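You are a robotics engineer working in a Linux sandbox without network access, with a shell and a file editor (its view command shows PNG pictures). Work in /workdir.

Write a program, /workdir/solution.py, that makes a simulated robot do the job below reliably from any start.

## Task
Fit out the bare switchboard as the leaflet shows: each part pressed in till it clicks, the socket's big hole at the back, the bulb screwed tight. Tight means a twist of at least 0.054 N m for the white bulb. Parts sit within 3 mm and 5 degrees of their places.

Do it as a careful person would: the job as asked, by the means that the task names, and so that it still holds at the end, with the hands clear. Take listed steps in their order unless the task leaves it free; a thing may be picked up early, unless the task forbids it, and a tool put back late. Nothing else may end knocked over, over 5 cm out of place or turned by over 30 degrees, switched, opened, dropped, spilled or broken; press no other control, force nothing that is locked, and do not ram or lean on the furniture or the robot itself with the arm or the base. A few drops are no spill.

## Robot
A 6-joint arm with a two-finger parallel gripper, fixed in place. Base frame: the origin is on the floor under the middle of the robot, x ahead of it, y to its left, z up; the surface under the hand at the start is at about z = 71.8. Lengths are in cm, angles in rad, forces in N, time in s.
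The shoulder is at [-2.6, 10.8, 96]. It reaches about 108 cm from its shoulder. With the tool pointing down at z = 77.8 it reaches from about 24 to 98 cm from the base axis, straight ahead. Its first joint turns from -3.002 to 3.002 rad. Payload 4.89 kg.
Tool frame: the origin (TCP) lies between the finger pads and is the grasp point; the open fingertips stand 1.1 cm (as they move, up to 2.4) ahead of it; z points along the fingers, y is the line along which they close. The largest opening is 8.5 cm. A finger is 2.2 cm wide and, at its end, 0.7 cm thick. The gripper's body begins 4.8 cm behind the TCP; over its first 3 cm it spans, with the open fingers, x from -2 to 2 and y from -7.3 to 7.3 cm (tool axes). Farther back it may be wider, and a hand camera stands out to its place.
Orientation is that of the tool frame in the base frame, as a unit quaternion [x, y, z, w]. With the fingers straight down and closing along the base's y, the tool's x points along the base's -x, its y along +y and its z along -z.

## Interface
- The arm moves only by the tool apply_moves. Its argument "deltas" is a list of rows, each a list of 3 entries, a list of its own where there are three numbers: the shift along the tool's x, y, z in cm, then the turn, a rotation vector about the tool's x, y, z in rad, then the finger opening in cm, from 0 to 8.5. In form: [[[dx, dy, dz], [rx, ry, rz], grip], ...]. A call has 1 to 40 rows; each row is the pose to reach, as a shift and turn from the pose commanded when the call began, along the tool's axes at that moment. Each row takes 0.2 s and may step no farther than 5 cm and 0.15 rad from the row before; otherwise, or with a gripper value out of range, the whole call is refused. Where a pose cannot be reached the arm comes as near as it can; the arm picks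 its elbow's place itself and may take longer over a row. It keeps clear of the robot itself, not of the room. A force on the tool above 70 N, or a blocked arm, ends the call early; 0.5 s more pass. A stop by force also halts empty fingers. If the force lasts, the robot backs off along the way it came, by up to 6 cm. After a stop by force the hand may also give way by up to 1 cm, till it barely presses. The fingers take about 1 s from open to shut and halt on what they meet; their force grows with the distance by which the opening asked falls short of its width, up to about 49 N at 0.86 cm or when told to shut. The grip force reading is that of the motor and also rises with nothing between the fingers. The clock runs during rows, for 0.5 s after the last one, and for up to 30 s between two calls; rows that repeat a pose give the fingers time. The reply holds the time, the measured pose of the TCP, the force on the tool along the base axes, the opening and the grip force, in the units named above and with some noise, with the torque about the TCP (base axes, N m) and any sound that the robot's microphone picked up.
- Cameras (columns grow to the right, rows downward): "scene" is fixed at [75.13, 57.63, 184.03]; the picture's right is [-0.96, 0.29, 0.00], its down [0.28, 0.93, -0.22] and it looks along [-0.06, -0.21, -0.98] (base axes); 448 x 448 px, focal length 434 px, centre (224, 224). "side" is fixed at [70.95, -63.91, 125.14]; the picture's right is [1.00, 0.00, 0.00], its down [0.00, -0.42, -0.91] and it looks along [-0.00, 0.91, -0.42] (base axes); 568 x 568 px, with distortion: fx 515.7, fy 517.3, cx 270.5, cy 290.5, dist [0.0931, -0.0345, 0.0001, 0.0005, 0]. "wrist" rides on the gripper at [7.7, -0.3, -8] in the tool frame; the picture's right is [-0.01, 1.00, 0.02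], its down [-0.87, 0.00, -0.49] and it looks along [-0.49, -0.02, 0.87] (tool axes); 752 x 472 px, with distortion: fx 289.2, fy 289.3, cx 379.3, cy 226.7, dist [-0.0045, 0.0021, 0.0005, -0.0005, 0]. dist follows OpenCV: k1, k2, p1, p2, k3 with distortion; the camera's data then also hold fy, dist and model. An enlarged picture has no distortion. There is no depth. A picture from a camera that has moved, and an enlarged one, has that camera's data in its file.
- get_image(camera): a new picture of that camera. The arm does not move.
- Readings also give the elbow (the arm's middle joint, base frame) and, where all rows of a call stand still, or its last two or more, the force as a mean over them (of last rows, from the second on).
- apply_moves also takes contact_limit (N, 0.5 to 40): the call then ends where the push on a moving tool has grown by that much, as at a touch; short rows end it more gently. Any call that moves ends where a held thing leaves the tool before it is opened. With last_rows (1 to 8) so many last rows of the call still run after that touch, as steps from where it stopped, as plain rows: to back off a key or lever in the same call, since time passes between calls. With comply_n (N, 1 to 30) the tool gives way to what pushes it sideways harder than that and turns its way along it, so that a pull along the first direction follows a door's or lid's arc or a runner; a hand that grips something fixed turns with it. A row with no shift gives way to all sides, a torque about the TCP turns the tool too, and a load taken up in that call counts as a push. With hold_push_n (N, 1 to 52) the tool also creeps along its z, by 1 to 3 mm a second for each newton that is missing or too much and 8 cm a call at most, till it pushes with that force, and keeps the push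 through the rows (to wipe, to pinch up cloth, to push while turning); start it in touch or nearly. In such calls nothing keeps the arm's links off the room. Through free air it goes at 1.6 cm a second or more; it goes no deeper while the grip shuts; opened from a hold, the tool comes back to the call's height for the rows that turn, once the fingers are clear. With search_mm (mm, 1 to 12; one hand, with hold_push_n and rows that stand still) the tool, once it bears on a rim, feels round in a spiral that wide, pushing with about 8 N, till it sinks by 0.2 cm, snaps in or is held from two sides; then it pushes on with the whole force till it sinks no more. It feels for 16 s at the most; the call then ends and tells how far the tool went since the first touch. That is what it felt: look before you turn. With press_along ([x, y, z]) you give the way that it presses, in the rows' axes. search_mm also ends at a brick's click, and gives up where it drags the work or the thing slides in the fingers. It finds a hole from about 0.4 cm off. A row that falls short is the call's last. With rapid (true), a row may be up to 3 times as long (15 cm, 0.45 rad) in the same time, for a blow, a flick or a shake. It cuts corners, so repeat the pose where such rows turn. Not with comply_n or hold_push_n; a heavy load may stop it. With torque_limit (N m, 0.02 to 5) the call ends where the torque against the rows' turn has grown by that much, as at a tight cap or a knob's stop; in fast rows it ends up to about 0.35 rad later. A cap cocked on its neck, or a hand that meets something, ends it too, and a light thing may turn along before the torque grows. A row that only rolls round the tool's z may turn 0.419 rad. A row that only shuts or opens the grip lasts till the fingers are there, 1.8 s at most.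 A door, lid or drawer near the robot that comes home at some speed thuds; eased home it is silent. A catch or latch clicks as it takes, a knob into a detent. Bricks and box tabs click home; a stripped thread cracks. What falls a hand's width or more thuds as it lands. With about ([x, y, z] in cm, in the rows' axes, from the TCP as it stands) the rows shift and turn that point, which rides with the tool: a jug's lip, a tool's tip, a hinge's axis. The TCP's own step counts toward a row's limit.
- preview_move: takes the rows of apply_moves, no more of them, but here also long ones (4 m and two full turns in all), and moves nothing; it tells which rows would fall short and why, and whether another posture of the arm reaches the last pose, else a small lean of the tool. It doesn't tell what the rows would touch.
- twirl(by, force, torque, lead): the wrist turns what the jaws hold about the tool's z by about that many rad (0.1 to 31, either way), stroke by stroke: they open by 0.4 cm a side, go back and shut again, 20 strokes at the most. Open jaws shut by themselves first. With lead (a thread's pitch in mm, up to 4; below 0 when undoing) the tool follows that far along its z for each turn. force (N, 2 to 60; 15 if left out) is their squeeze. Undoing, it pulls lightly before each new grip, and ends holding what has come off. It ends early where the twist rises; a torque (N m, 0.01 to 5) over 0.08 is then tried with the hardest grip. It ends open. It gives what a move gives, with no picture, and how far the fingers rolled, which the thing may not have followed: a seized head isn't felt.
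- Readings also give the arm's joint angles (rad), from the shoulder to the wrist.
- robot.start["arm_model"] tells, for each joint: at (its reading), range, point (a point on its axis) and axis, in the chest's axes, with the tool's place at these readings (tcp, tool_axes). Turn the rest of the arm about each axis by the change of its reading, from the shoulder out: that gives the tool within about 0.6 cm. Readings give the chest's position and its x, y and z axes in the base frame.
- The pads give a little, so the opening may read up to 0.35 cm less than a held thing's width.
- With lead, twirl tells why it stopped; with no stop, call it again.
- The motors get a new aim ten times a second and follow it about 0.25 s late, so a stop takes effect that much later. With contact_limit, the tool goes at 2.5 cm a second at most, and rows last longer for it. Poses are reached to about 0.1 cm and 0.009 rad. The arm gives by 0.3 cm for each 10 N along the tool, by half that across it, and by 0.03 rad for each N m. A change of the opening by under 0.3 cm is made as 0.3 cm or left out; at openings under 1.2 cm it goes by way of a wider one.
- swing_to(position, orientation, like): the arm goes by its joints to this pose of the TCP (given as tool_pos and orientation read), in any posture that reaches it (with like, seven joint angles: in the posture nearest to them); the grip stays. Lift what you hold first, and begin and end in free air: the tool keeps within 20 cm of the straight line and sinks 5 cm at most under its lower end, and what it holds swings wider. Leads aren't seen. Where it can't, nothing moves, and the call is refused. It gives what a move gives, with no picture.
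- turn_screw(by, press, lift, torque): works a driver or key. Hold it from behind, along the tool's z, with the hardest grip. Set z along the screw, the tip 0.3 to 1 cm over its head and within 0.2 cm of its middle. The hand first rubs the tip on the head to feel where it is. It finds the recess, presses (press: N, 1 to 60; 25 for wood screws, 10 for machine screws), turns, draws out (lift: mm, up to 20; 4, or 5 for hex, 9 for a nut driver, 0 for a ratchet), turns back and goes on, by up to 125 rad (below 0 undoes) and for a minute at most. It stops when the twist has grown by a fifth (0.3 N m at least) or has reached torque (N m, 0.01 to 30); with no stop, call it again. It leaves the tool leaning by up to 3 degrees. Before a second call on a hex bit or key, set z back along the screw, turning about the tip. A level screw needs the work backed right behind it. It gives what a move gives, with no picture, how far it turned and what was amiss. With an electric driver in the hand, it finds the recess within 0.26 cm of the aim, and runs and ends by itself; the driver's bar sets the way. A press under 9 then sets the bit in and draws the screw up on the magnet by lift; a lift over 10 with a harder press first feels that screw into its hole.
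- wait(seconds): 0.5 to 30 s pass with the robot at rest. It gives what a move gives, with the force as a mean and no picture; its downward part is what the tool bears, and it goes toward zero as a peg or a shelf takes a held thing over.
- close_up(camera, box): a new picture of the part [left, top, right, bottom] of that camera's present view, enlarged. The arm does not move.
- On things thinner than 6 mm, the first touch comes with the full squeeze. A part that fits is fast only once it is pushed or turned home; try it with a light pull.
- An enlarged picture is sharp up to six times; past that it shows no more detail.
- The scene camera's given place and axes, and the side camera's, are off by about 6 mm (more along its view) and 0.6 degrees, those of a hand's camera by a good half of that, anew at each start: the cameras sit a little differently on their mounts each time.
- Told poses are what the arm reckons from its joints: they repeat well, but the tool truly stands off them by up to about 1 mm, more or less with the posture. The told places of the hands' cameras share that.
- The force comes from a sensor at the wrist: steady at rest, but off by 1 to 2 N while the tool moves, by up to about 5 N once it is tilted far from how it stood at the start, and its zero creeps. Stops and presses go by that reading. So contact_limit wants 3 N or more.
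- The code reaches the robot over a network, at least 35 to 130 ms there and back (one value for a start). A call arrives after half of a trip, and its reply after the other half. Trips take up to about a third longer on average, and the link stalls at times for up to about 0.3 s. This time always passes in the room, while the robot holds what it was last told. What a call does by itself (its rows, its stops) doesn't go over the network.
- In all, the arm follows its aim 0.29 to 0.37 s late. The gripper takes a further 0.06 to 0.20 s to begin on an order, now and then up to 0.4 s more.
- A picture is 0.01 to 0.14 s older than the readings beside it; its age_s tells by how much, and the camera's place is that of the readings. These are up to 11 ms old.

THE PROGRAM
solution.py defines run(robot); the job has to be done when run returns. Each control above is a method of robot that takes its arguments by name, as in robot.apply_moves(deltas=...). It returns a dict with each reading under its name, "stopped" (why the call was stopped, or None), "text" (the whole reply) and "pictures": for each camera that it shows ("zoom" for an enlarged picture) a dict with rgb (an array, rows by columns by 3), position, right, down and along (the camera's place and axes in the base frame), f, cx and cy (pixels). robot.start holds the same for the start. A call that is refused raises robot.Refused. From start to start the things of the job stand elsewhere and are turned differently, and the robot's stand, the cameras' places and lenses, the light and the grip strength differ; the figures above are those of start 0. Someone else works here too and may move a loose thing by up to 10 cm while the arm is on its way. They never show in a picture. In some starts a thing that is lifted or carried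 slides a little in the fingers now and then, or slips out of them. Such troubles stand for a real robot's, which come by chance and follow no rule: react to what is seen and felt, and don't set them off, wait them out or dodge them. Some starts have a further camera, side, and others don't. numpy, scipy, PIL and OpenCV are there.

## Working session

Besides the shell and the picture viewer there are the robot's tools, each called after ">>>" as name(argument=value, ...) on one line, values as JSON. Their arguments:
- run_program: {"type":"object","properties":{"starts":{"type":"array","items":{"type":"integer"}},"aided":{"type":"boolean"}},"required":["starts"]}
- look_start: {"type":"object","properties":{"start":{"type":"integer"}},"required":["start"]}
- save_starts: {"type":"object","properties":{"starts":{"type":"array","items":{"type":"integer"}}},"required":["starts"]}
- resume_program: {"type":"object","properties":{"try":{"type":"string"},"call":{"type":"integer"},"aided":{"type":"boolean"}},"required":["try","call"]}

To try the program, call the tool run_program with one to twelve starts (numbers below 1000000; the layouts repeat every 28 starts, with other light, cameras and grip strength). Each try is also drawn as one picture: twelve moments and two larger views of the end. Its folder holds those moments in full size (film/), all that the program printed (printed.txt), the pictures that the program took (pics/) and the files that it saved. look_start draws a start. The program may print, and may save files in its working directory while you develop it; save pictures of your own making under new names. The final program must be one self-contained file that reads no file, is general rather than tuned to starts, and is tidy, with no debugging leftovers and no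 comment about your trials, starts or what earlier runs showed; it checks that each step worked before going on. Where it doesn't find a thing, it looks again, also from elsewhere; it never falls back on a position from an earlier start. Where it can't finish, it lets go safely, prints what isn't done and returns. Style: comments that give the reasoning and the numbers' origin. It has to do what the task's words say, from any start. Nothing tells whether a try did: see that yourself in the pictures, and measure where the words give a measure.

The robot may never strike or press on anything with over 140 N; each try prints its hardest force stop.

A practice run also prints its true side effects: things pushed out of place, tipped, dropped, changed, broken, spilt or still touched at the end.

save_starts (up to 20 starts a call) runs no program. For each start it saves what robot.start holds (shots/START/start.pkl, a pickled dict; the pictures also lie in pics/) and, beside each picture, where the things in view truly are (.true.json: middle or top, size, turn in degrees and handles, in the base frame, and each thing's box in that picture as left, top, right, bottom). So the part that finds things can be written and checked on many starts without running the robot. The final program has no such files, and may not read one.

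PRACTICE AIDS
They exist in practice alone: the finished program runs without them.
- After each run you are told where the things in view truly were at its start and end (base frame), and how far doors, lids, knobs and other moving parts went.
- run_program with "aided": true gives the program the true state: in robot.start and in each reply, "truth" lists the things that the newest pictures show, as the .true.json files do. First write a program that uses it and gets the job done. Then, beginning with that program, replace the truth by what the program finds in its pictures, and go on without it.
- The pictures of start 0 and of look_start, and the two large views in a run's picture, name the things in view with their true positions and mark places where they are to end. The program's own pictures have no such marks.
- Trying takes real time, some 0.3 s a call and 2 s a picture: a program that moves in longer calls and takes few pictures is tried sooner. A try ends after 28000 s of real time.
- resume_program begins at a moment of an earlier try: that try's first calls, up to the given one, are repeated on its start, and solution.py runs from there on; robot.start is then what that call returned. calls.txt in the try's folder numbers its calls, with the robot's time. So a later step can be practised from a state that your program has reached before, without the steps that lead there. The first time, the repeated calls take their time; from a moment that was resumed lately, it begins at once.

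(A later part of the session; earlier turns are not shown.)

>>> run_program(starts=[240,251,269,253,254,255,256,257,258,259,260,261])

```text
start 240: the program ran to its end; ended at 942 s after 566 calls; force stops 0; side effects: none; picture: runs/024_start240/film.png
truly, at the start (base frame, cm): bare switchboard middle [77.6, 44.5, 73.5], turned -35.0 degrees; bulb holder middle [42.4, 68.6, 74.3], turned 132.0 degrees; three-pin module middle [43.8, 50.4, 73.6], turned 143.0 degrees; china fuse base middle [42.9, 76.6, 73.2], turned 4.0 degrees; pilot lamp middle [66.4, 62.5, 72.7], turned -30.0 degrees; white switch middle [33.7, 62.3, 73.8], turned 140.0 degrees; white switch middle [50.9, 50.6, 73.8], turned 4.0 degrees; fan regulator middle [47.2, 62.7, 74.0], turned -90.0 degrees; red switch middle [56.6, 50.2, 73.8], turned -69.0 degrees; china fuse carrier middle [57.3, 61.9, 73.9], turned 135.0 degrees; regulator knob middle [52.4, 57.7, 73.3], turned -123.0 degrees; blue adaptor middle [56.3, 71.3, 73.4], turned -131.0 degrees; white bulb middle [62.2, 57.0, 75.8], turned -161.0 degrees
truly, at the end (base frame, cm): bare switchboard middle [77.5, 44.4, 73.5], turned -35.0 degrees; bulb holder middle [72.8, 51.5, 76.0], turned 104.0 degrees; three-pin module middle [85.8, 42.5, 75.5], turned -34.0 degrees; china fuse base middle [77.8, 48.1, 75.3], turned -35.0 degrees; pilot lamp middle [81.3, 45.6, 75.5], turned 74.0 degrees; white switch middle [71.4, 44.1, 75.5], turned 145.0 degrees; white switch middle [67.8, 46.6, 75.5], turned -34.0 degrees; fan regulator middle [76.5, 40.6, 75.7], turned -35.0 degrees; red switch middle [81.9, 36.9, 75.5], turned -35.0 degrees; china fuse carrier middle [77.8, 48.1, 77.1], turned 145.0 degrees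; regulator knob middle [76.5, 40.6, 77.2], turned -129.0 degrees; blue adaptor middle [85.8, 42.6, 77.3], turned -34.0 degrees; white bulb middle [72.8, 51.5, 79.8], turned 26.0 degrees; fittings board middle [50.1, 60.0, 72.5], turned -45.0 degrees
truly, parts that move: matchbox tray slides from 0 (shut) to 38 (open) mm: 0 at the start, 0 to 0 on the way, 0 at the end; minus key slides from 0 (shut) to 2 (open) mm: -0 at the start, -0 to -0 on the way, -0 at the end
Each part has clicked in, and the bulb is tight.

start 251: the program ran to its end; ended at 974 s after 526 calls; force stops 0; side effects: none; picture: runs/024_start251/film.png
truly, at the start (base frame, cm): bare switchboard middle [69.0, 33.4, 74.7], turned -34.0 degrees; bulb holder middle [41.1, 72.8, 75.6], turned 75.0 degrees; three-pin module middle [44.7, 66.0, 75.0], turned -102.0 degrees; china fuse base middle [53.6, 49.9, 74.8], turned 63.0 degrees; pilot lamp middle [37.2, 63.0, 74.6], turned 150.0 degrees; white switch middle [34.2, 70.5, 75.0], turned 55.0 degrees; white switch middle [45.8, 46.9, 75.0], turned 76.0 degrees; fan regulator middle [48.0, 77.0, 75.2], turned 72.0 degrees; red switch middle [43.2, 57.5, 75.0], turned 157.0 degrees; china fuse carrier middle [54.6, 62.1, 75.1], turned 118.0 degrees; regulator knob middle [29.0, 67.3, 73.7], turned 42.0 degrees; blue adaptor middle [51.0, 69.3, 75.3], turned -62.0 degrees; white bulb middle [63.3, 59.9, 75.0], turned 83.0 degrees; fittings board middle [46.6, 62.4, 73.6], turned -62.0 degrees
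truly, at the end (base frame, cm): bare switchboard middle [63.4, 34.0, 74.7], turned -34.0 degrees; bulb holder middle [58.3, 41.6, 77.4], turned 26.0 degrees; three-pin module middle [72.4, 32.1, 76.8], turned -34.0 degrees; china fuse base middle [63.7, 38.0, 76.6], turned 146.0 degrees; pilot lamp middle [67.5, 35.4, 76.8], turned -108.0 degrees; white switch middle [52.9, 36.3, 76.8], turned -34.0 degrees; white switch middle [56.9, 33.6, 76.8], turned 146.0 degrees; fan regulator middle [62.5, 29.9, 77.0], turned 146.0 degrees; red switch middle [68.3, 26.0, 76.8], turned 146.0 degrees; china fuse carrier middle [63.7, 38.0, 78.5], turned 146.0 degrees; regulator knob middle [62.5, 29.9, 78.7], turned 37.0 degrees; blue adaptor middle [72.5, 32.2, 78.7], turned -34.0 degrees; white bulb middle [58.3, 41.6, 81.5], turned 154.0 degrees; fittings board middle [46.6, 62.4, 73.6], turned -62.0 degrees
truly, parts that move: matchbox tray slides from 0 (shut) to 35 (open) mm: 0 at the start, 0 to 0 on the way, 0 at the end
Each part has clicked in, and the bulb is tight.

start 269: the program ran to its end; ended at 1806 s after 685 calls; force stops 0; side effects: none; picture: runs/024_start269/film.png
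truly, at the start (base frame, cm): bare switchboard middle [79.7, 25.9, 73.8], turned -44.0 degrees; bulb holder middle [42.1, 57.3, 74.6], turned -108.0 degrees; three-pin module middle [46.9, 64.7, 73.9], turned 0.0 degrees; china fuse base middle [58.1, 47.6, 73.9], turned 53.0 degrees; pilot lamp middle [50.6, 39.6, 73.6], turned -102.0 degrees; white switch middle [36.2, 54.7, 73.8], turned -91.0 degrees; white switch middle [53.4, 39.9, 74.0], turned -173.0 degrees; fan regulator middle [50.1, 53.8, 74.2], turned -73.0 degrees; red switch middle [59.7, 39.1, 74.0], turned 127.0 degrees; china fuse carrier middle [61.5, 52.4, 74.2], turned 131.0 degrees; regulator knob middle [44.8, 49.2, 73.6], turned -8.0 degrees; blue adaptor middle [56.7, 58.1, 74.3], turned -49.0 degrees; white bulb middle [80.0, 51.5, 73.7], turned 149.0 degrees
truly, at the end (base frame, cm): bare switchboard middle [79.4, 25.1, 73.8], turned -47.0 degrees; bulb holder middle [76.3, 33.0, 76.3], turned -110.0 degrees; three-pin module middle [87.1, 21.5, 75.7], turned -47.0 degrees; china fuse base middle [80.5, 28.6, 75.6], turned 133.0 degrees; pilot lamp middle [83.4, 25.5, 75.7], turned -145.0 degrees; white switch middle [73.4, 26.1, 75.7], turned -47.0 degrees; white switch middle [70.4, 29.3, 75.7], turned 133.0 degrees; fan regulator middle [77.7, 21.6, 75.9], turned -137.0 degrees; red switch middle [82.1, 16.8, 75.7], turned 133.0 degrees; china fuse carrier middle [80.5, 28.6, 77.4], turned 133.0 degrees; regulator knob middle [77.7, 21.6, 77.5], turned -40.0 degrees; blue adaptor middle [87.0, 21.4, 78.6], turned -47.0 degrees; white bulb middle [80.0, 51.5, 73.7], turned 149.0 degrees; fittings board middle [54.1, 51.0, 72.7], turned -49.0 degrees
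truly, parts that move: minus key slides from 0 (shut) to 2 (open) mm: -0 at the start, -0 to -0 on the way, -0 at the end; power key slides from 0 (shut) to 2 (open) mm: -0 at the start, -0 to -0 on the way, -0 at the end; black gas knob turns from 0 (shut) to 160 (open) degrees: 0 at the start, 0 to 0 on the way, 0 at the end; plus key slides from 0 (shut) to 2 (open) mm: -0 at the start, -0 to -0 on the way, -0 at the end; brass gas spindle turns from 0 (shut) to 160 (open) degrees: 0 at the start, 0 to 0 on the way, 0 at the end
Trying again: the adaptor is no longer where it was.
Looking for the adaptor.
Looking for the adaptor.
Looking for the adaptor.
Giving up: the adaptor is nowhere to be seen.
Not done: the adaptor is not fitted; the bulb is not fitted.

start 253: the program ran to its end; ended at 832 s after 490 calls; force stops 0; side effects: none; picture: runs/024_start253/film.png
truly, at the start (base frame, cm): bare switchboard middle [69.8, 36.1, 73.6], turned -53.0 degrees; bulb holder middle [41.8, 70.2, 74.5], turned -103.0 degrees; three-pin module middle [48.0, 76.3, 73.9], turned -86.0 degrees; china fuse base middle [61.9, 59.5, 73.8], turned 83.0 degrees; pilot lamp middle [49.0, 56.7, 73.5], turned 74.0 degrees; white switch middle [38.9, 76.1, 73.1], turned -33.0 degrees; white switch middle [57.2, 51.9, 73.9], turned -38.0 degrees; fan regulator middle [48.3, 64.3, 74.1], turned -178.0 degrees; red switch middle [54.7, 62.8, 73.9], turned -153.0 degrees; china fuse carrier middle [60.0, 68.3, 74.0], turned 143.0 degrees; regulator knob middle [39.1, 57.6, 72.6], turned 136.0 degrees; blue adaptor middle [53.9, 73.0, 74.2], turned -37.0 degrees; white bulb middle [65.8, 64.0, 76.0], turned -40.0 degrees
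truly, at the end (base frame, cm): bare switchboard middle [69.6, 36.2, 73.6], turned -53.0 degrees; bulb holder middle [67.3, 44.7, 76.2], turned -112.0 degrees; three-pin module middle [77.1, 31.5, 75.7], turned -53.0 degrees; china fuse base middle [71.0, 39.7, 75.5], turned -53.0 degrees; pilot lamp middle [73.7, 36.1, 75.6], turned -33.0 degrees; white switch middle [63.5, 37.9, 75.6], turned -53.0 degrees; white switch middle [60.7, 41.6, 75.6], turned -53.0 degrees; fan regulator middle [67.3, 32.7, 75.9], turned -143.0 degrees; red switch middle [71.4, 27.3, 75.6], turned 127.0 degrees; china fuse carrier middle [71.0, 39.7, 77.4], turned 126.0 degrees; regulator knob middle [67.3, 32.7, 77.5], turned 68.0 degrees; blue adaptor middle [77.2, 31.6, 77.5], turned -55.0 degrees; white bulb middle [67.3, 44.7, 80.2], turned 156.0 degrees
truly, parts that move: matchbox tray slides from 0 (shut) to 35 (open) mm: 0 at the start, 0 to 0 on the way, 0 at the end
Each part has clicked in, and the bulb is tight.

start 254: the program ran to its end; ended at 889 s after 515 calls; force stops 0; side effects: none; picture: runs/024_start254/film.png
truly, at the start (base frame, cm): bare switchboard middle [67.6, 43.3, 74.7], turned -38.0 degrees; bulb holder middle [37.9, 65.3, 75.5], turned 163.0 degrees; three-pin module middle [38.0, 81.1, 75.0], turned 76.0 degrees; china fuse base middle [41.1, 56.7, 74.8], turned -100.0 degrees; pilot lamp middle [37.5, 48.9, 73.8], turned 106.0 degrees; white switch middle [29.3, 68.1, 75.0], turned -14.0 degrees; white switch middle [44.5, 46.7, 75.0], turned 120.0 degrees; fan regulator middle [34.4, 71.0, 75.2], turned -61.0 degrees; red switch middle [49.2, 51.8, 75.0], turned -179.0 degrees; china fuse carrier middle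 [54.0, 67.7, 74.3], turned 49.0 degrees; regulator knob middle [34.1, 59.7, 74.5], turned -131.0 degrees; blue adaptor middle [43.3, 71.3, 75.3], turned -44.0 degrees; white bulb middle [53.8, 61.2, 77.0], turned 66.0 degrees; fittings board middle [41.4, 63.8, 73.7], turned -44.0 degrees
truly, at the end (base frame, cm): bare switchboard middle [67.6, 43.3, 74.7], turned -38.0 degrees; bulb holder middle [63.3, 50.7, 77.2], turned 172.0 degrees; three-pin module middle [75.9, 40.8, 76.7], turned -38.0 degrees; china fuse base middle [68.1, 46.9, 76.5], turned -38.0 degrees; pilot lamp middle [71.5, 44.2, 76.7], turned 119.0 degrees; white switch middle [57.9, 46.2, 76.7], turned -38.0 degrees; white switch middle [61.5, 43.4, 76.7], turned 142.0 degrees; fan regulator middle [66.4, 39.4, 76.9], turned -129.0 degrees; red switch middle [71.5, 35.3, 76.7], turned 141.0 degrees; china fuse carrier middle [68.1, 46.9, 78.3], turned 142.0 degrees; regulator knob middle [66.4, 39.4, 78.5], turned -155.0 degrees; blue adaptor middle [76.0, 40.9, 78.5], turned -38.0 degrees; white bulb middle [63.3, 50.7, 81.1], turned -87.0 degrees; fittings board middle [41.4, 63.8, 73.7], turned -44.0 degrees
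truly, parts that move: matchbox tray slides from 0 (shut) to 34 (open) mm: 0 at the start, 0 to 0 on the way, 0 at the end; minus key slides from 0 (shut) to 2 (open) mm: -0 at the start, -0 to -0 on the way, -0 at the end
Each part has clicked in, and the bulb is tight.

start 255: the program ran to its end; ended at 973 s after 549 calls; force stops 1, the hardest at 70 N; side effects: none; picture: runs/024_start255/film.png
truly, at the start (base frame, cm): bare switchboard middle [82.4, 34.2, 74.2], turned -67.0 degrees; bulb holder middle [55.1, 75.0, 75.0], turned -121.0 degrees; three-pin module middle [56.0, 58.3, 74.5], turned 50.0 degrees; china fuse base middle [59.8, 35.2, 73.5], turned -130.0 degrees; pilot lamp middle [67.0, 68.0, 73.2], turned 30.0 degrees; white switch middle [42.4, 62.4, 74.4], turned -176.0 degrees; white switch middle [56.3, 42.7, 74.4], turned 36.0 degrees; fan regulator middle [47.8, 67.5, 74.7], turned -134.0 degrees; red switch middle [59.7, 51.0, 74.4], turned -88.0 degrees; china fuse carrier middle [64.8, 58.3, 74.6], turned 128.0 degrees; regulator knob middle [52.8, 62.8, 73.9], turned 149.0 degrees; blue adaptor middle [73.6, 56.0, 74.0], turned -48.0 degrees; white bulb middle [69.3, 52.4, 76.6], turned -61.0 degrees; fittings board middle [56.9, 57.2, 73.1], turned -52.0 degrees
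truly, at the end (base frame, cm): bare switchboard middle [82.2, 34.2, 74.2], turned -68.0 degrees; bulb holder middle [82.2, 43.2, 76.8], turned -176.0 degrees; three-pin module middle [88.5, 27.6, 76.3], turned -68.0 degrees; china fuse base middle [84.6, 37.3, 76.1], turned -68.0 degrees; pilot lamp middle [86.3, 33.1, 76.2], turned -73.0 degrees; white switch middle [76.6, 37.5, 76.2], turned 112.0 degrees; white switch middle [74.9, 41.9, 76.2], turned 112.0 degrees; fan regulator middle [79.1, 31.3, 76.4], turned 112.0 degrees; red switch middle [81.7, 24.9, 76.2], turned -68.0 degrees; china fuse carrier middle [84.6, 37.3, 78.0], turned 112.0 degrees; regulator knob middle [79.1, 31.3, 78.1], turned 80.0 degrees; blue adaptor middle [88.6, 27.7, 78.2], turned -68.0 degrees; white bulb middle [82.2, 43.2, 80.9], turned 173.0 degrees
truly, parts that move: power key slides from 0 (shut) to 2 (open) mm: -0 at the start, -0 to -0 on the way, -0 at the end; plus key slides from 0 (shut) to 2 (open) mm: -0 at the start, -0 to -0 on the way, -0 at the end; matchbox tray slides from 0 (shut) to 36 (open) mm: 0 at the start, 0 to 0 on the way, 0 at the end; minus key slides from 0 (shut) to 2 (open) mm: -0 at the start, -0 to -0 on the way, -0 at the end
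Each part has clicked in, and the bulb is tight.

start 256: the program ran to its end; ended at 845 s after 512 calls; force stops 0; side effects: none; picture: runs/024_start256/film.png
truly, at the start (base frame, cm): bare switchboard middle [79.2, 37.3, 74.5], turned -62.0 degrees; bulb holder middle [41.9, 58.0, 75.3], turned 62.0 degrees; three-pin module middle [49.4, 71.9, 74.1], turned -38.0 degrees; china fuse base middle [55.6, 41.9, 74.6], turned -167.0 degrees; pilot lamp middle [59.0, 62.1, 73.9], turned 20.0 degrees; white switch middle [34.9, 54.3, 74.8], turned -15.0 degrees; white switch middle [52.6, 49.0, 74.8], turned -142.0 degrees; fan regulator middle [49.5, 55.9, 75.0], turned -83.0 degrees; red switch middle [60.4, 44.6, 74.8], turned 66.0 degrees; china fuse carrier middle [45.6, 40.4, 73.8], turned -115.0 degrees; regulator knob middle [41.7, 68.2, 73.5], turned 140.0 degrees; blue adaptor middle [53.2, 61.0, 75.1], turned -40.0 degrees; white bulb middle [64.2, 51.5, 76.8], turned 126.0 degrees; fittings board middle [51.7, 53.4, 73.5], turned -40.0 degrees
truly, at the end (base frame, cm): bare switchboard middle [79.2, 37.3, 74.5], turned -62.0 degrees; bulb holder middle [78.2, 45.8, 77.0], turned 31.0 degrees; three-pin module middle [85.8, 31.8, 76.5], turned -62.0 degrees; china fuse base middle [81.1, 40.4, 76.3], turned 118.0 degrees; pilot lamp middle [83.2, 36.7, 76.5], turned -90.0 degrees; white switch middle [73.6, 39.8, 76.5], turned -61.0 degrees; white switch middle [71.4, 43.7, 76.5], turned -61.0 degrees; fan regulator middle [76.6, 34.3, 76.7], turned -152.0 degrees; red switch middle [79.7, 28.5, 76.5], turned -62.0 degrees; china fuse carrier middle [81.1, 40.4, 78.1], turned -61.0 degrees; regulator knob middle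 [76.6, 34.3, 78.3], turned 35.0 degrees; blue adaptor middle [85.9, 31.9, 78.3], turned -63.0 degrees; white bulb middle [78.2, 45.8, 80.8], turned -80.0 degrees; fittings board middle [51.7, 53.4, 73.5], turned -40.0 degrees
truly, parts that move: power key slides from 0 (shut) to 2 (open) mm: -0 at the start, -0 to -0 on the way, -0 at the end; matchbox tray slides from 0 (shut) to 34 (open) mm: 0 at the start, 0 to 0 on the way, 0 at the end; minus key slides from 0 (shut) to 2 (open) mm: -0 at the start, -0 to -0 on the way, -0 at the end; black gas knob turns from 0 (shut) to 160 (open) degrees: 0 at the start, 0 to 0 on the way, 0 at the end; plus key slides from 0 (shut) to 2 (open) mm: -0 at the start, -0 to -0 on the way, -0 at the end
Each part has clicked in, and the bulb is tight.

start 257: the program ran to its end; ended at 730 s after 444 calls; force stops 0; side effects: none; picture: runs/024_start257/film.png
truly, at the start (base frame, cm): bare switchboard middle [74.7, 42.6, 74.3], turned -47.0 degrees; bulb holder middle [35.3, 53.8, 75.2], turned 41.0 degrees; three-pin module middle [40.2, 76.4, 74.6], turned 170.0 degrees; china fuse base middle [48.4, 55.0, 74.4], turned 114.0 degrees; pilot lamp middle [41.2, 53.0, 74.5], turned 154.0 degrees; white switch middle [34.2, 61.9, 74.5], turned -7.0 degrees; white switch middle [44.6, 49.0, 74.5], turned 106.0 degrees; fan regulator middle [43.1, 60.5, 74.8], turned -135.0 degrees; red switch middle [55.1, 50.2, 74.5], turned 89.0 degrees; china fuse carrier middle [53.4, 62.9, 74.7], turned 142.0 degrees; regulator knob middle [51.5, 43.0, 74.0], turned -121.0 degrees; blue adaptor middle [41.2, 68.2, 74.9], turned -38.0 degrees; white bulb middle [54.9, 71.2, 74.1], turned 176.0 degrees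; fittings board middle [45.7, 59.8, 73.1], turned -38.0 degrees
truly, at the end (base frame, cm): bare switchboard middle [74.7, 42.6, 74.3], turned -47.0 degrees; bulb holder middle [71.2, 51.4, 77.0], turned -11.0 degrees; three-pin module middle [83.3, 38.6, 76.5], turned -46.0 degrees; china fuse base middle [75.8, 46.6, 76.3], turned 133.0 degrees; pilot lamp middle [79.1, 43.1, 76.4], turned 123.0 degrees; white switch middle [67.9, 43.7, 76.4], turned -47.0 degrees; white switch middle [64.5, 47.3, 76.4], turned 133.0 degrees; fan regulator middle [72.7, 38.6, 76.6], turned 133.0 degrees; red switch middle [77.7, 33.3, 76.4], turned -47.0 degrees; china fuse carrier middle [75.8, 46.6, 78.2], turned 134.0 degrees; regulator knob middle [72.7, 38.6, 78.4], turned -137.0 degrees; blue adaptor middle [83.4, 38.7, 78.4], turned -47.0 degrees; white bulb middle [71.2, 51.5, 81.3], turned -75.0 degrees; fittings board middle [45.7, 59.8, 73.1], turned -38.0 degrees
truly, parts that move: power key slides from 0 (shut) to 2 (open) mm: -0 at the start, -0 to -0 on the way, -0 at the end; matchbox tray slides from 0 (shut) to 35 (open) mm: 0 at the start, 0 to 0 on the way, 0 at the end; minus key slides from 0 (shut) to 2 (open) mm: -0 at the start, -0 to -0 on the way, -0 at the end; plus key slides from 0 (shut) to 2 (open) mm: -0 at the start, -0 to -0 on the way, -0 at the end
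Each part has clicked in, and the bulb is tight.

start 258: the program ran to its end; ended at 1066 s after 593 calls; force stops 0; side effects: none; picture: runs/024_start258/film.png
truly, at the start (base frame, cm): bare switchboard middle [77.5, 44.0, 74.4], turned -45.0 degrees; bulb holder middle [47.0, 58.0, 75.3], turned -146.0 degrees; three-pin module middle [48.9, 80.9, 74.7], turned 36.0 degrees; china fuse base middle [50.8, 67.7, 74.5], turned -134.0 degrees; pilot lamp middle [36.0, 65.6, 74.2], turned -93.0 degrees; white switch middle [35.8, 69.7, 74.7], turned -122.0 degrees; white switch middle [56.1, 50.1, 74.7], turned -122.0 degrees; fan regulator middle [42.9, 75.8, 74.9], turned -29.0 degrees; red switch middle [56.1, 61.8, 74.7], turned 56.0 degrees; china fuse carrier middle [62.0, 72.8, 74.8], turned 40.0 degrees; regulator knob middle [40.8, 63.7, 74.1], turned -113.0 degrees; blue adaptor middle [54.6, 74.6, 75.0], turned -45.0 degrees; white bulb middle [66.4, 62.7, 77.0], turned 12.0 degrees
truly, at the end (base frame, cm): bare switchboard middle [77.5, 44.1, 74.4], turned -45.0 degrees; bulb holder middle [73.7, 53.2, 77.3], turned -116.0 degrees; three-pin module middle [86.6, 40.1, 76.7], turned -45.0 degrees; china fuse base middle [78.6, 48.2, 76.4], turned -45.0 degrees; pilot lamp middle [82.1, 44.6, 76.6], turned 71.0 degrees; white switch middle [66.8, 48.7, 76.6], turned 135.0 degrees; white switch middle [70.5, 45.0, 76.6], turned -45.0 degrees; fan regulator middle [75.6, 39.9, 76.8], turned 45.0 degrees; red switch middle [80.9, 34.5, 76.6], turned 135.0 degrees; china fuse carrier middle [78.6, 48.2, 78.5], turned -45.0 degrees; regulator knob middle [75.6, 39.9, 78.7], turned 172.0 degrees; blue adaptor middle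 [86.7, 40.2, 78.7], turned -45.0 degrees; white bulb middle [73.6, 53.2, 81.7], turned 134.0 degrees
truly, parts that move: power key slides from 0 (shut) to 2 (open) mm: -0 at the start, -0 to -0 on the way, -0 at the end; matchbox tray slides from 0 (shut) to 34 (open) mm: 0 at the start, 0 to 0 on the way, 0 at the end; minus key slides from 0 (shut) to 2 (open) mm: -0 at the start, -0 to -0 on the way, -0 at the end
Trying again: the white switch is no longer where it was.
Looking for the white switch.
Looking for the regulator.
Each part has clicked in, and the bulb is tight.

start 259: the program ran to its end; ended at 523 s after 250 calls; force stops 0; side effects: none; picture: runs/024_start259/film.png
truly, at the start (base frame, cm): bare switchboard middle [83.1, 45.3, 74.5], turned -59.0 degrees; bulb holder middle [51.3, 80.0, 75.4], turned -57.0 degrees; three-pin module middle [46.7, 72.2, 74.8], turned -57.0 degrees; china fuse base middle [60.4, 61.0, 74.6], turned 118.0 degrees; pilot lamp middle [50.1, 62.4, 74.3], turned 129.0 degrees; white switch middle [38.6, 69.3, 74.7], turned 76.0 degrees; white switch middle [55.3, 50.2, 74.7], turned -84.0 degrees; fan regulator middle [53.1, 68.4, 75.0], turned -47.0 degrees; red switch middle [63.8, 56.7, 74.7], turned 106.0 degrees; china fuse carrier middle [62.4, 50.3, 74.5], turned 139.0 degrees; regulator knob middle [68.6, 69.5, 73.8], turned -170.0 degrees; blue adaptor middle [57.8, 73.3, 75.1], turned -46.0 degrees; white bulb middle [69.0, 61.4, 77.0], turned -90.0 degrees
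truly, at the end (base frame, cm): bare switchboard middle [79.8, 43.2, 74.5], turned -59.0 degrees; bulb holder middle [78.3, 52.7, 77.3], turned -86.0 degrees; three-pin module middle [87.4, 37.4, 76.7], turned -59.0 degrees; china fuse base middle [60.4, 61.0, 74.6], turned 118.0 degrees; pilot lamp middle [50.2, 62.6, 74.3], turned 80.0 degrees; white switch middle [38.6, 69.3, 74.7], turned 76.0 degrees; white switch middle [55.3, 50.2, 74.7], turned -84.0 degrees; fan regulator middle [53.1, 68.4, 75.0], turned -47.0 degrees; red switch middle [63.8, 56.7, 74.7], turned 106.0 degrees; china fuse carrier middle [62.4, 50.3, 74.5], turned 139.0 degrees; regulator knob middle [68.6, 69.5, 73.8], turned -170.0 degrees; blue adaptor middle [57.8, 73.3, 75.1], turned -46.0 degrees; white bulb middle [69.0, 61.4, 77.0], turned -90.0 degrees
truly, parts that move: matchbox tray slides from 0 (shut) to 38 (open) mm: 0 at the start, 0 to 0 on the way, 0 at the end
Trying again: no place to look from.
Trying again: no clear way there.
Trying again: no clear way there.
Trying again: no clear way there.
Trying again: no clear way there.
Trying again: no clear way there.
Trying again: no clear way there.
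Trying again: no clear way there.
Trying again: no clear way there.
Trying again: no clear way there.
Trying again: no clear way there.
Trying again: no clear way there.
Trying again: no clear way there.
Trying again: no clear way there.
Giving up: the socket could not be fitted.
Not done: the socket is not fitted; the fuse base is not fitted; the pilot lamp is not fitted; the white switch is not fitted; the white switch is not fitted; the regulator is not fitted; the red switch is not fitted; the fuse carrier is not fitted; the knob is not fitted; the adaptor is not fitted; the bulb is not fitted.

start 260: the program ran to its end; ended at 1049 s after 600 calls; force stops 1, the hardest at 75 N; side effects: none; picture: runs/024_start260/film.png
truly, at the start (base frame, cm): bare switchboard middle [75.1, 49.2, 73.4], turned -39.0 degrees; bulb holder middle [36.3, 74.0, 74.2], turned -126.0 degrees; three-pin module middle [40.6, 80.5, 73.7], turned -149.0 degrees; china fuse base middle [47.5, 61.5, 73.5], turned 55.0 degrees; pilot lamp middle [31.1, 65.5, 72.7], turned -162.0 degrees; white switch middle [36.6, 61.8, 73.6], turned 24.0 degrees; white switch middle [48.8, 51.8, 73.6], turned -14.0 degrees; fan regulator middle [40.3, 67.2, 73.8], turned 70.0 degrees; red switch middle [53.3, 58.6, 73.6], turned 121.0 degrees; china fuse carrier middle [50.2, 82.6, 72.6], turned -174.0 degrees; regulator knob middle [44.0, 55.8, 73.1], turned -130.0 degrees; blue adaptor middle [47.0, 74.9, 73.9], turned -52.0 degrees; white bulb middle [56.7, 64.0, 75.6], turned 174.0 degrees
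truly, at the end (base frame, cm): bare switchboard middle [75.0, 49.1, 73.4], turned -39.0 degrees; bulb holder middle [70.8, 56.7, 75.9], turned 164.0 degrees; three-pin module middle [83.2, 46.5, 75.4], turned -39.0 degrees; china fuse base middle [75.6, 52.8, 75.2], turned 141.0 degrees; pilot lamp middle [78.9, 50.0, 75.3], turned -41.0 degrees; white switch middle [65.3, 52.2, 75.3], turned -39.0 degrees; white switch middle [68.8, 49.3, 75.3], turned -39.0 degrees; fan regulator middle [73.7, 45.3, 75.5], turned 140.0 degrees; red switch middle [78.8, 41.1, 75.3], turned -39.0 degrees; china fuse carrier middle [75.6, 52.8, 77.0], turned -39.0 degrees; regulator knob middle [73.7, 45.3, 77.1], turned -152.0 degrees; blue adaptor middle [83.3, 46.6, 77.2], turned -39.0 degrees; white bulb middle [70.8, 56.7, 79.7], turned 94.0 degrees
truly, parts that move: matchbox tray slides from 0 (shut) to 37 (open) mm: 0 at the start, 0 to 0 on the way, 0 at the end; minus key slides from 0 (shut) to 2 (open) mm: -0 at the start, -0 to -0 on the way, -0 at the end
Trying again: the knob has slipped out of the fingers.
Looking for the knob.
Each part has clicked in, and the bulb is tight.

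start 261: the program ran to its end; ended at 853 s after 497 calls; force stops 0; side effects: none; picture: runs/024_start261/film.png
truly, at the start (base frame, cm): bare switchboard middle [70.1, 42.5, 74.0], turned 44.0 degrees; bulb holder middle [45.2, 62.0, 74.9], turned -62.0 degrees; three-pin module middle [45.4, 79.7, 74.3], turned 180.0 degrees; china fuse base middle [49.3, 57.3, 74.1], turned 104.0 degrees; pilot lamp middle [38.7, 56.3, 73.8], turned 2.0 degrees; white switch middle [32.9, 67.7, 74.2], turned 143.0 degrees; white switch middle [48.6, 47.5, 74.2], turned 105.0 degrees; fan regulator middle [39.1, 72.1, 74.5], turned -29.0 degrees; red switch middle [56.0, 53.6, 74.2], turned 121.0 degrees; china fuse carrier middle [56.3, 63.8, 74.4], turned 130.0 degrees; regulator knob middle [34.0, 62.2, 73.7], turned -5.0 degrees; blue adaptor middle [50.9, 70.4, 74.6], turned -50.0 degrees; white bulb middle [61.5, 57.7, 76.5], turned -141.0 degrees
truly, at the end (base frame, cm): bare switchboard middle [70.1, 42.5, 74.0], turned 44.0 degrees; bulb holder middle [61.0, 38.9, 76.8], turned -78.0 degrees; three-pin module middle [74.1, 51.4, 76.2], turned 44.0 degrees; china fuse base middle [66.0, 43.7, 76.0], turned 44.0 degrees; pilot lamp middle [69.6, 47.1, 76.2], turned 0.0 degrees; white switch middle [69.0, 35.6, 76.2], turned 44.0 degrees; white switch middle [65.3, 32.1, 76.2], turned 44.0 degrees; fan regulator middle [74.2, 40.6, 76.4], turned -46.0 degrees; red switch middle [79.6, 45.7, 76.2], turned 44.0 degrees; china fuse carrier middle [66.0, 43.6, 78.1], turned 44.0 degrees; regulator knob middle [74.2, 40.6, 78.2], turned 7.0 degrees; blue adaptor middle [74.0, 51.5, 78.2], turned 44.0 degrees; white bulb middle [61.0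, 38.9, 81.2], turned -44.0 degrees
truly, parts that move: matchbox tray slides from 0 (shut) to 33 (open) mm: 0 at the start, 0 to 0 on the way, 0 at the end
Trying again: stopped on the way: stopped in row 5: the held thing left the tool; the commanded pose is now the measured one.
Looking for the adaptor.
Each part has clicked in, and the bulb is tight.
```

```bash
cd /workdir; ls; wc -l src/*
```

```text
__pycache__
audit.py
build.sh
ed.py
env.sh
exp
final.sh
lg
lib.py
lint.py
mont.py
pics
resume.py
runs
shots
show.py
showc.py
sol_022.py
sol_023.py
solution.py
src
start0
tr.py
v
    86 src/00_head.py
    43 src/01_note.py
   112 src/10_shape.py
   158 src/20_parts.py
   207 src/30_vision.py
   107 src/32_find.py
   186 src/34_spot.py
   145 src/40_arm.py
    49 src/42_eyes.py
    54 src/45_ground.py
   356 src/50_bench.py
   141 src/60_plan.py
   618 src/70_job.py
    18 src/99_dev.py
  2280 total
```

```bash
cd /workdir; cat src/50_bench*; 
```

```text
# ------------------------------------------------------------------ the workplace


class Trouble(Exception):
    """A step did not work as planned."""


class NoWay(Trouble):
    """A move was not begun, as it has no room."""


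class Lost(Trouble):
    """A thing was sought everywhere, in vain."""


class Bench:
    """What is known of the workplace, how it is found out, and how to get about in it."""

    def __init__(self, robot):
        self.arm = Arm(robot)
        self.eyes = Eyes(robot, self.arm)
        self.table, self.scale = ROUGH_TABLE, 1.0
        self.board = self.tray = self.leaflet = None
        self.loose, self.clutter = [], []  # Parts lying about; places of things that are no parts, such as eggshells
        self.felt = []  # places where a fingertip may have met something unseen
        self.picked = []  # places where parts have lain, so nothing else stands there
        self.fitted = []  # Parts, posed in the board's frame
        self.held = None  # a Part, posed in the tool frame

    # ---- the map

    def on_board(self, place):
        return apply(self.board, np.multiply(place, self.scale))

    def bearing(self, point):
        return heading(point - self.arm.base)

    def inward(self, point):
        return unit((self.arm.base - point) * [1, 1, 0])

    @property
    def assembly(self):
        return board_shape(self.scale, len(self.fitted))

    def board_solids(self):
        return [apply(self.board, corners) for corners in self.assembly.solids]

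    def tray_solids(self):
        return [] if self.tray is None else [apply(self.tray, corners * self.scale) for _, corners in TRAY_SOLIDS]

    def ground(self, without=None, with_board=True):
        solids = self.leaflet + self.tray_solids() + (self.board_solids() if with_board else [])
        solids += [rod(1.6, -1.8, 1.3, n=8) + place for place in self.clutter]
        solids += [rod(0.4, -1, 0, n=8) + place for place in self.felt]
        solids += [apply(part.pose, corners)
                   for part in self.loose if part is not without for corners in part.shape.solids]
        known = [circle(45, 0) + self.arm.base, self.on_board(oblong(34, 22, 0))] + self.tray_solids()
        known += [circle(5, 0) + place for place in self.picked + [part.middle for part in self.loose]]
        middle = self.board[:3, 3] + 20 * self.inward(self.board[:3, 3])
        return Ground(np.r_[middle[:2], self.table], solids, np.vstack(known))

    # ---- getting about

    def room(self, ground, T, heights=None):
        """The height to spare under the hand, its load and the arm; by default with a wide berth to the sides."""
        points = np.vstack(hand_points(round(float(np.clip(self.arm.width, 0, WIDE_OPEN)), 1)))[::3]
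        if self.held:
            points = np.vstack([points, apply(self.held.pose, self.held.shape.corners)])
        heights = ground.roomy if heights is None else heights
        return min(ground.gaps(apply(T, points), heights).min(), ground.arm_gap(self.arm.links(T)))

    def route(self, goal):
        """Rows to the goal: straight if that is clear, else up, across and down, as low as will do."""
        arm, ground, start = self.arm, self.ground(), self.arm.aim

        def clear(rows):
            return all(arm.joints(T, least_bend=0.15) is not None and self.room(ground, T) > 1.5 for T in rows)

        def passable(T):
            return arm.joints(T, least_bend=0.15) is not None and self.room(ground, T, ground.tight) > 0

        step = 2.2 if self.held else arm.ROW_SHIFT  # a part that slips out at speed tumbles far
        rows = arm.line(start, goal, step)
        if clear([start] + rows):
            return rows
        for lift, back in sorted(itertools.product((0, 2, 4, 7, 11, 16, 24), (0, 2, 6, 14, 25)), key=sum):
            level = max(start[2, 3], goal[2, 3]) + lift
            a, b = (shifted(T, Z * (level - T[2, 3]) + back * self.inward(T[:3, 3])) for T in (start, goal))
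            up, across, down = arm.line(start, a, 2.2), arm.line(a, b, step), arm.line(b, goal, 2)
            if clear([a] + across) and all(passable(T) for T in up + down[:-1]):
                return up + across + down
        raise NoWay("no clear way there")

    def travel(self, goal):
        stopped = self.arm.follow(self.route(goal) + [goal] * 2)
        if stopped:
            raise Trouble(f"stopped on the way: {stopped}")
        self.arm.tare()

    def go_to_any(self, poses):
        ground = self.ground()
        for T in poses:
            if self.arm.joints(T) is not None and self.room(ground, T) > 2:
                with contextlib.suppress(NoWay):
                    return self.travel(T)
        raise NoWay("no place to look from")

    def look(self, point, radius, side=0.0, yaw=0.0):
        """Move to where the point is in clear view, and take its picture."""
        distance = max(20, radius / np.tan(self.eyes.field_half))
        self.go_to_any(self.eyes.vantage(point, distance + more, self.bearing(point) + yaw, lean, side)
                       for more in (0, 6, 14) for lean in (0.1, 0.25, 0.4, 0.6))
        return self.zoom(point, radius)

    def zoom(self, point, radius):
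        view = self.eyes.zoom(point, radius)
        for corners in self.held.shape.solids if self.held else ():
            view.cover(apply(self.eyes.tool(view) @ self.held.pose, rounded(corners, 0.08)))
        return view

    # ---- finding the large things

    def look_round(self):
        """Find the board and the leaflet from afar, measure board and camera from near, then find the tray."""
        start = self.arm.pose[:3, 3]
        for swing in (0, 0.5, -0.6):  # the arm may hide the board from the scene camera
            if swing:
                self.stand_back(self.bearing(start) + swing)
            scene = self.eyes.scene()
            middle = scene.on_level(scene.centre, self.table + BOARD_HEIGHT)
            share, self.board, self.scale = find_board(scene, middle, 50, SIZES)
            if share > 0.62:
                break
        front, leaflet = self.locate_leaflet()
        for _ in range(4):
            if self.calibrate():
                break
        else:
            raise Trouble("the switchboard was not found")
        front.pose = front.told @ self.eyes.mount
        self.place_leaflet(front, leaflet, 6)
        self.locate_tray()

    def post(self, bearing, lean=0.0):
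        """A tool pose over the counter's front edge, higher than anything on it."""
        R = turn(Z * bearing)
        return pose(R @ DOWN @ turn(-Y * lean), np.r_[(self.arm.base + 52 * R[:, 0])[:2], self.table + 35])

    def stand_back(self, bearing):
        """Look out over the counter from a post. The way there is an arc, since a straight one would fold
        the arm back against its mast."""
        first = self.bearing(self.arm.aim[:3, 3])
        angles = np.linspace(first, bearing, 1 + int(abs(bearing - first) / 0.35), endpoint=False)
        posts = [self.arm.aim] + [self.post(angle) for angle in angles] + [self.post(bearing, 0.55)] * 2
        self.arm.follow([T for a, b in zip(posts, posts[1:]) for T in self.arm.line(a, b)])

    def beside_board(self, swing):
        """The point on the table that lies so many rad round the robot from the board."""
        return self.arm.base + turn(Z * swing) @ (np.r_[self.board[:2, 3], self.table] - self.arm.base)

    def locate_leaflet(self):
        """The leaflet is the one tall thing near the work. Returns a view of it, and its place."""
        for swing in (-0.4, 0.4, -0.7, -0.15):
            self.stand_back(self.bearing(self.beside_board(swing)))
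            view = self.eyes.wide()
            place = self.place_leaflet(view, self.beside_board(swing), 30)
            if place is not None:
                return view, place
        raise Trouble("the leaflet was not found")

    def place_leaflet(self, view, near, radius):
        share, T, scale = find_leaflet([view], np.r_[near[:2], self.table], radius)
        note("leaflet", share, T[:3, 3], heading(T[:, 0]), scale)
        if share < 0.52:
            return None
        self.leaflet = [apply(T, corners * scale) for corners in (LEAFLET_BULK, LEAFLET_FOOT)]
        return T[:3, 3]

    def calibrate(self):
        """Measure the board's pose and size and the camera's mount from five views with the wrist turned
        different ways. False if they disagree, as when the board was moved meanwhile."""
        self.eyes.mount = np.eye(4)
        views, found = [self.look(self.board[:3, 3], 16)], []
        share, board, scale = find_board(views[0], np.r_[self.board[:2, 3], self.table + BOARD_HEIGHT], 16, SIZES)
        note("board", share, board[:3, 3], scale)
        if share < 0.5:
            return False
        # One view can't tell size from distance, so the table's rough height settles both for now.
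        eye = views[0].eye
        farther = (eye[2] - self.table) / (eye[2] - board[2, 3] + BOARD_HEIGHT * scale)
        middle, scale = eye + (board[:3, 3] - eye) * farther, round(scale * farther, 3)
        self.board, self.scale = levelled(pose(board[:3, :3], middle)), scale
        for yaw in (None, 0.3, 1.9, -1.3, -2.6):
            if yaw is not None:
                self.go_to_any(self.eyes.vantage(middle + back * self.inward(middle), distance,
                                                 self.bearing(middle) + yaw)
                               for distance in (19, 24, 30) for back in (0, 3, 6, 9, 13, 18))
                views.append(self.eyes.zoom(middle, 12))
            _, T, _ = find_board(views[-1], middle, 4, [scale])  # half a turn of the wrist doubles the mount's error
            T = fit_pose(board_shape(scale), T, views[-1:], (0.3, 0.15), slack=(0.02, 0.02, 0.1, 2, 2, 1))
            found.append(Edges(board_shape(scale), T, views[-1], 0.2))

        def unpack(x):
            return shifted(turned(self.board, Z * x[0], middle), x[1:4]), pose(turn(x[4:7]), x[7:10]), 1 + x[10]

        def misfit(x, spread):
            T, mount, growth = unpack(x)
            errors = np.concatenate([e.errors(T, e.view.told @ mount, growth) for e in found]) / spread
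            weights = np.concatenate([20 * e.strength * e.length / max(100, e.length.sum()) for e in found])
            # The mount is told to be off by about 0.35 cm and 0.007 rad.
            return np.r_[np.sign(errors) * np.sqrt(weights * np.log1p(errors ** 2)), x[4:7] / 0.007, x[7:10] / 0.35]

        x = np.zeros(11)
        for spread in (0.5, 0.1, 0.02):
            x = least_squares(misfit, x, args=(spread,)).x
        board, mount, growth = unpack(x)
        agreed = [(abs(e.errors(board, e.view.told @ mount, growth)) < 0.1) @ e.length / max(40, e.length.sum())
                  for e in found]
        note("calibration", x, np.array(agreed))
        if min(agreed) < 0.5:
            return False
        self.board, self.scale = board, round(scale * growth, 4)
        self.eyes.cast = np.median(np.vstack([view.greys() for view in views]), 0)  # the counter round it is grey
        self.table = board[2, 3] - BOARD_HEIGHT * self.scale
        # With the tool always down, the views can't tell the camera's height on it from the board's: a touch can.
        error = self.feel_board()
        note("touch", error)
        if abs(error) > 1.3:
            return False
        self.board, self.table = shifted(board, Z * error), self.table + error
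        self.eyes.mount = shifted(mount, -error * self.eyes.bracket[2, :3])
        return edge_share(board_shape(self.scale), self.board, [self.look(middle, 10)], 0.1) > 0.6

    def feel_board(self):
        """How much higher than thought the board's top is, felt with shut fingers between its rows of holes."""
        arm, spot = self.arm, self.on_board((-1, -0.5, 0))
        yaw = self.bearing(spot) + wrap(2 * (heading(self.board[:, 0]) - self.bearing(spot) - np.pi / 2)) / 2
        arm.opening = 0.0
        leans = [turn(Z * yaw) @ DOWN @ turn(-Y * lean) for lean in (0, 0.15, 0.3, 0.5)]
        self.go_to_any(pose(R, spot + height * Z - tip_reach(0) * R[:, 2]) for height in (3, 5) for R in leans)
        arm.stay(3)
        arm.move(shifted(arm.aim, Z * (spot[2] + 1.2 + tip_reach(0) - arm.aim[2, 3])), 0.5, contact_limit=4)
        arm.move(shifted(arm.aim, -2.8 * Z), 0.15, contact_limit=4)
        tips = apply(arm.pose, oblong(PAD_WIDTH, 1, tip_reach(0)))[:, 2].min()
        arm.move(shifted(arm.pose, 5 * Z + self.inward(spot)), 2)
        arm.jaws(WIDE_OPEN)
        return tips - spot[2]

    def locate_tray(self):
        """Seek the tray on either side of the board, and confirm it in a view of its own."""
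        for swing in (0.4, -0.4, 0.7, 0.0):
            tray = pose(place=self.beside_board(swing) + 6 * self.inward(self.beside_board(swing)))
            for shown, radius in ((20, 24), (15, 8)):
                view = self.look(tray[:3, 3], shown)
                view.cover(self.on_board(box(26.6, 16.6, -3.6, 0)))
                share, tray = find_tray(view, np.r_[tray[:2, 3], self.table], radius, self.scale)
                note("tray", share, tray[:3, 3], heading(tray[:, 0]))
            if share > 0.5:
                self.tray = levelled(tray, self.table)
                return
        raise Trouble("the tray with the parts was not found")

    def check_board(self, *views):
        """Whether the views show the board still about where it was. If so, its pose is brought up to date."""
        share, seen = max((fit_board(views, self.board, self.assembly, reaches + (0.25, 0.15, 0.08), ON_TABLE)
                           for reaches in ((), (0.9, 0.6, 0.4))), key=lambda item: item[0])
        note("    board", share, (seen - self.board)[:3, 3])
        if share > 0.55:
            self.board = levelled(seen, self.board[2, 3])
        return share > 0.55

    def require_board(self):
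        view = self.zoom(self.arm.pose[:3, 3], 15)
        if not self.check_board(view):
            raise Trouble("the switchboard is no longer where it was")
        return view

    def locate_board(self):
        """Make sure of the board's place from above; someone may have moved it."""
        for shown, side in ((13, 0), (13, 0.3), (20, -0.3), (13, 0), (13, 0.3)):
            view = self.look(self.board[:3, 3], shown, side)
            if self.check_board(view):
                return
            share, seen, _ = find_board(view, self.board[:3, 3], shown + 3, [self.scale], len(self.fitted))
            note("    board sought", share, seen[:3, 3])
            if share > 0.45:
                self.board = levelled(seen, self.board[2, 3])
        raise Trouble("the switchboard was not found again")

    # ---- finding the parts

    def wanted(self):
        return [name for name, _ in STEPS[len(self.fitted):]]

    def inspect(self, point, radius, lost=None):
        """Look at a spot from the left and the right, and bring the map of it up to date. Returns the parts seen."""
        views = [self.look(point, radius, side) for side in (0.35, -0.35)]
        support = Ground(np.r_[point[:2], self.table], self.tray_solids() + self.board_solids(), circle(200, 0))
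        sockets = np.vstack([apply(self.tray, RACK_HOLES * self.scale), self.on_board([seat for _, seat in STEPS])])
        others = [(self.assembly, self.board), (Shape(TRAY_SOLIDS, (), self.scale, 3), shifted(self.tray, -0.1 * Z))]
        spotter = Spotter(views, support, sockets, others, self.scale)

        def covered(place):
            return norm((place - point)[:2]) < 1.6 * radius - 1 and spotter.shows(place, 2.5)

        kept = [part for part in self.loose if not covered(part.middle)]
        known = kept + [part.at(self.board @ part.pose) for part in self.fitted]
        spotter.others += obstacles(kept)
        found, strange = spotter.parts(sorted(set(self.wanted())), point, 1.6 * radius,
                                       [part for part in self.loose if covered(part.middle)], known, lost)
        self.loose = found + [part for part in kept if all(other.distance(part.middle) > 0 for other in found)]
        strange += [place for place in self.clutter
                    if not covered(place) and all(part.distance(place) > 1 for part in found)]
        self.clutter = [place for place in strange if place[2] < self.board[2, 3]]  # none lies on the board
        note("    seen", [(p.name, round(float(p.score), 2), round(np.degrees(tilt(p.pose)))) for p in found], len(strange))
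        return found

    def search(self, middle, enough, lost=None, spots=14):
        """Inspect spots ever farther round middle, till enough is found. The spots overlap by a part's size."""
        inward = self.inward(middle)
        offsets = grid((0, 1, -1, 2, -2), (0, 1, -1, 2, -2)) @ [19 * np.cross(Z, inward), 12 * inward]
        for offset in sorted(offsets, key=norm)[:spots]:
            spot = np.r_[(middle + offset)[:2], self.table + 2]
            if not enough() and 40 < norm((spot - self.arm.base)[:2]) < 108:
                with contextlib.suppress(NoWay):
                    self.inspect(spot, 11, lost)

    def survey(self):
        def all_seen():
            seen = [part.name for part in self.loose]
            return all(seen.count(name) >= self.wanted().count(name) for name in self.wanted())
        self.search(self.tray[:3, 3], all_seen, spots=9)

    def find(self, name, last_seen):
        """A part of this name, freshly measured from near. If it is not where it was, seek it round there."""
        def candidates(parts):
            return sorted((part for part in parts if part.name == name), key=lambda part: norm(part.middle - last_seen))

        for sweep in range(4):
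            for _ in range(3):
                for part in candidates(self.loose)[:1]:
                    seen = candidates(self.inspect(part.middle, 7 + 1.5 * sweep, name if sweep else None))
                    if seen and norm(seen[0].middle - part.middle) < 6:
                        return seen[0]
                    self.loose, last_seen = [other for other in self.loose if other is not part], part.middle
            if sweep < 3:
                print(f"Looking for the {name}.")
                self.locate_board()
                if sweep:
                    self.locate_tray()
                    self.loose = []
                self.search((last_seen, self.tray[:3, 3], self.board[:3, 3])[sweep],
                            lambda: candidates(self.loose), name)
        raise Lost(f"the {name} is nowhere to be seen")
```

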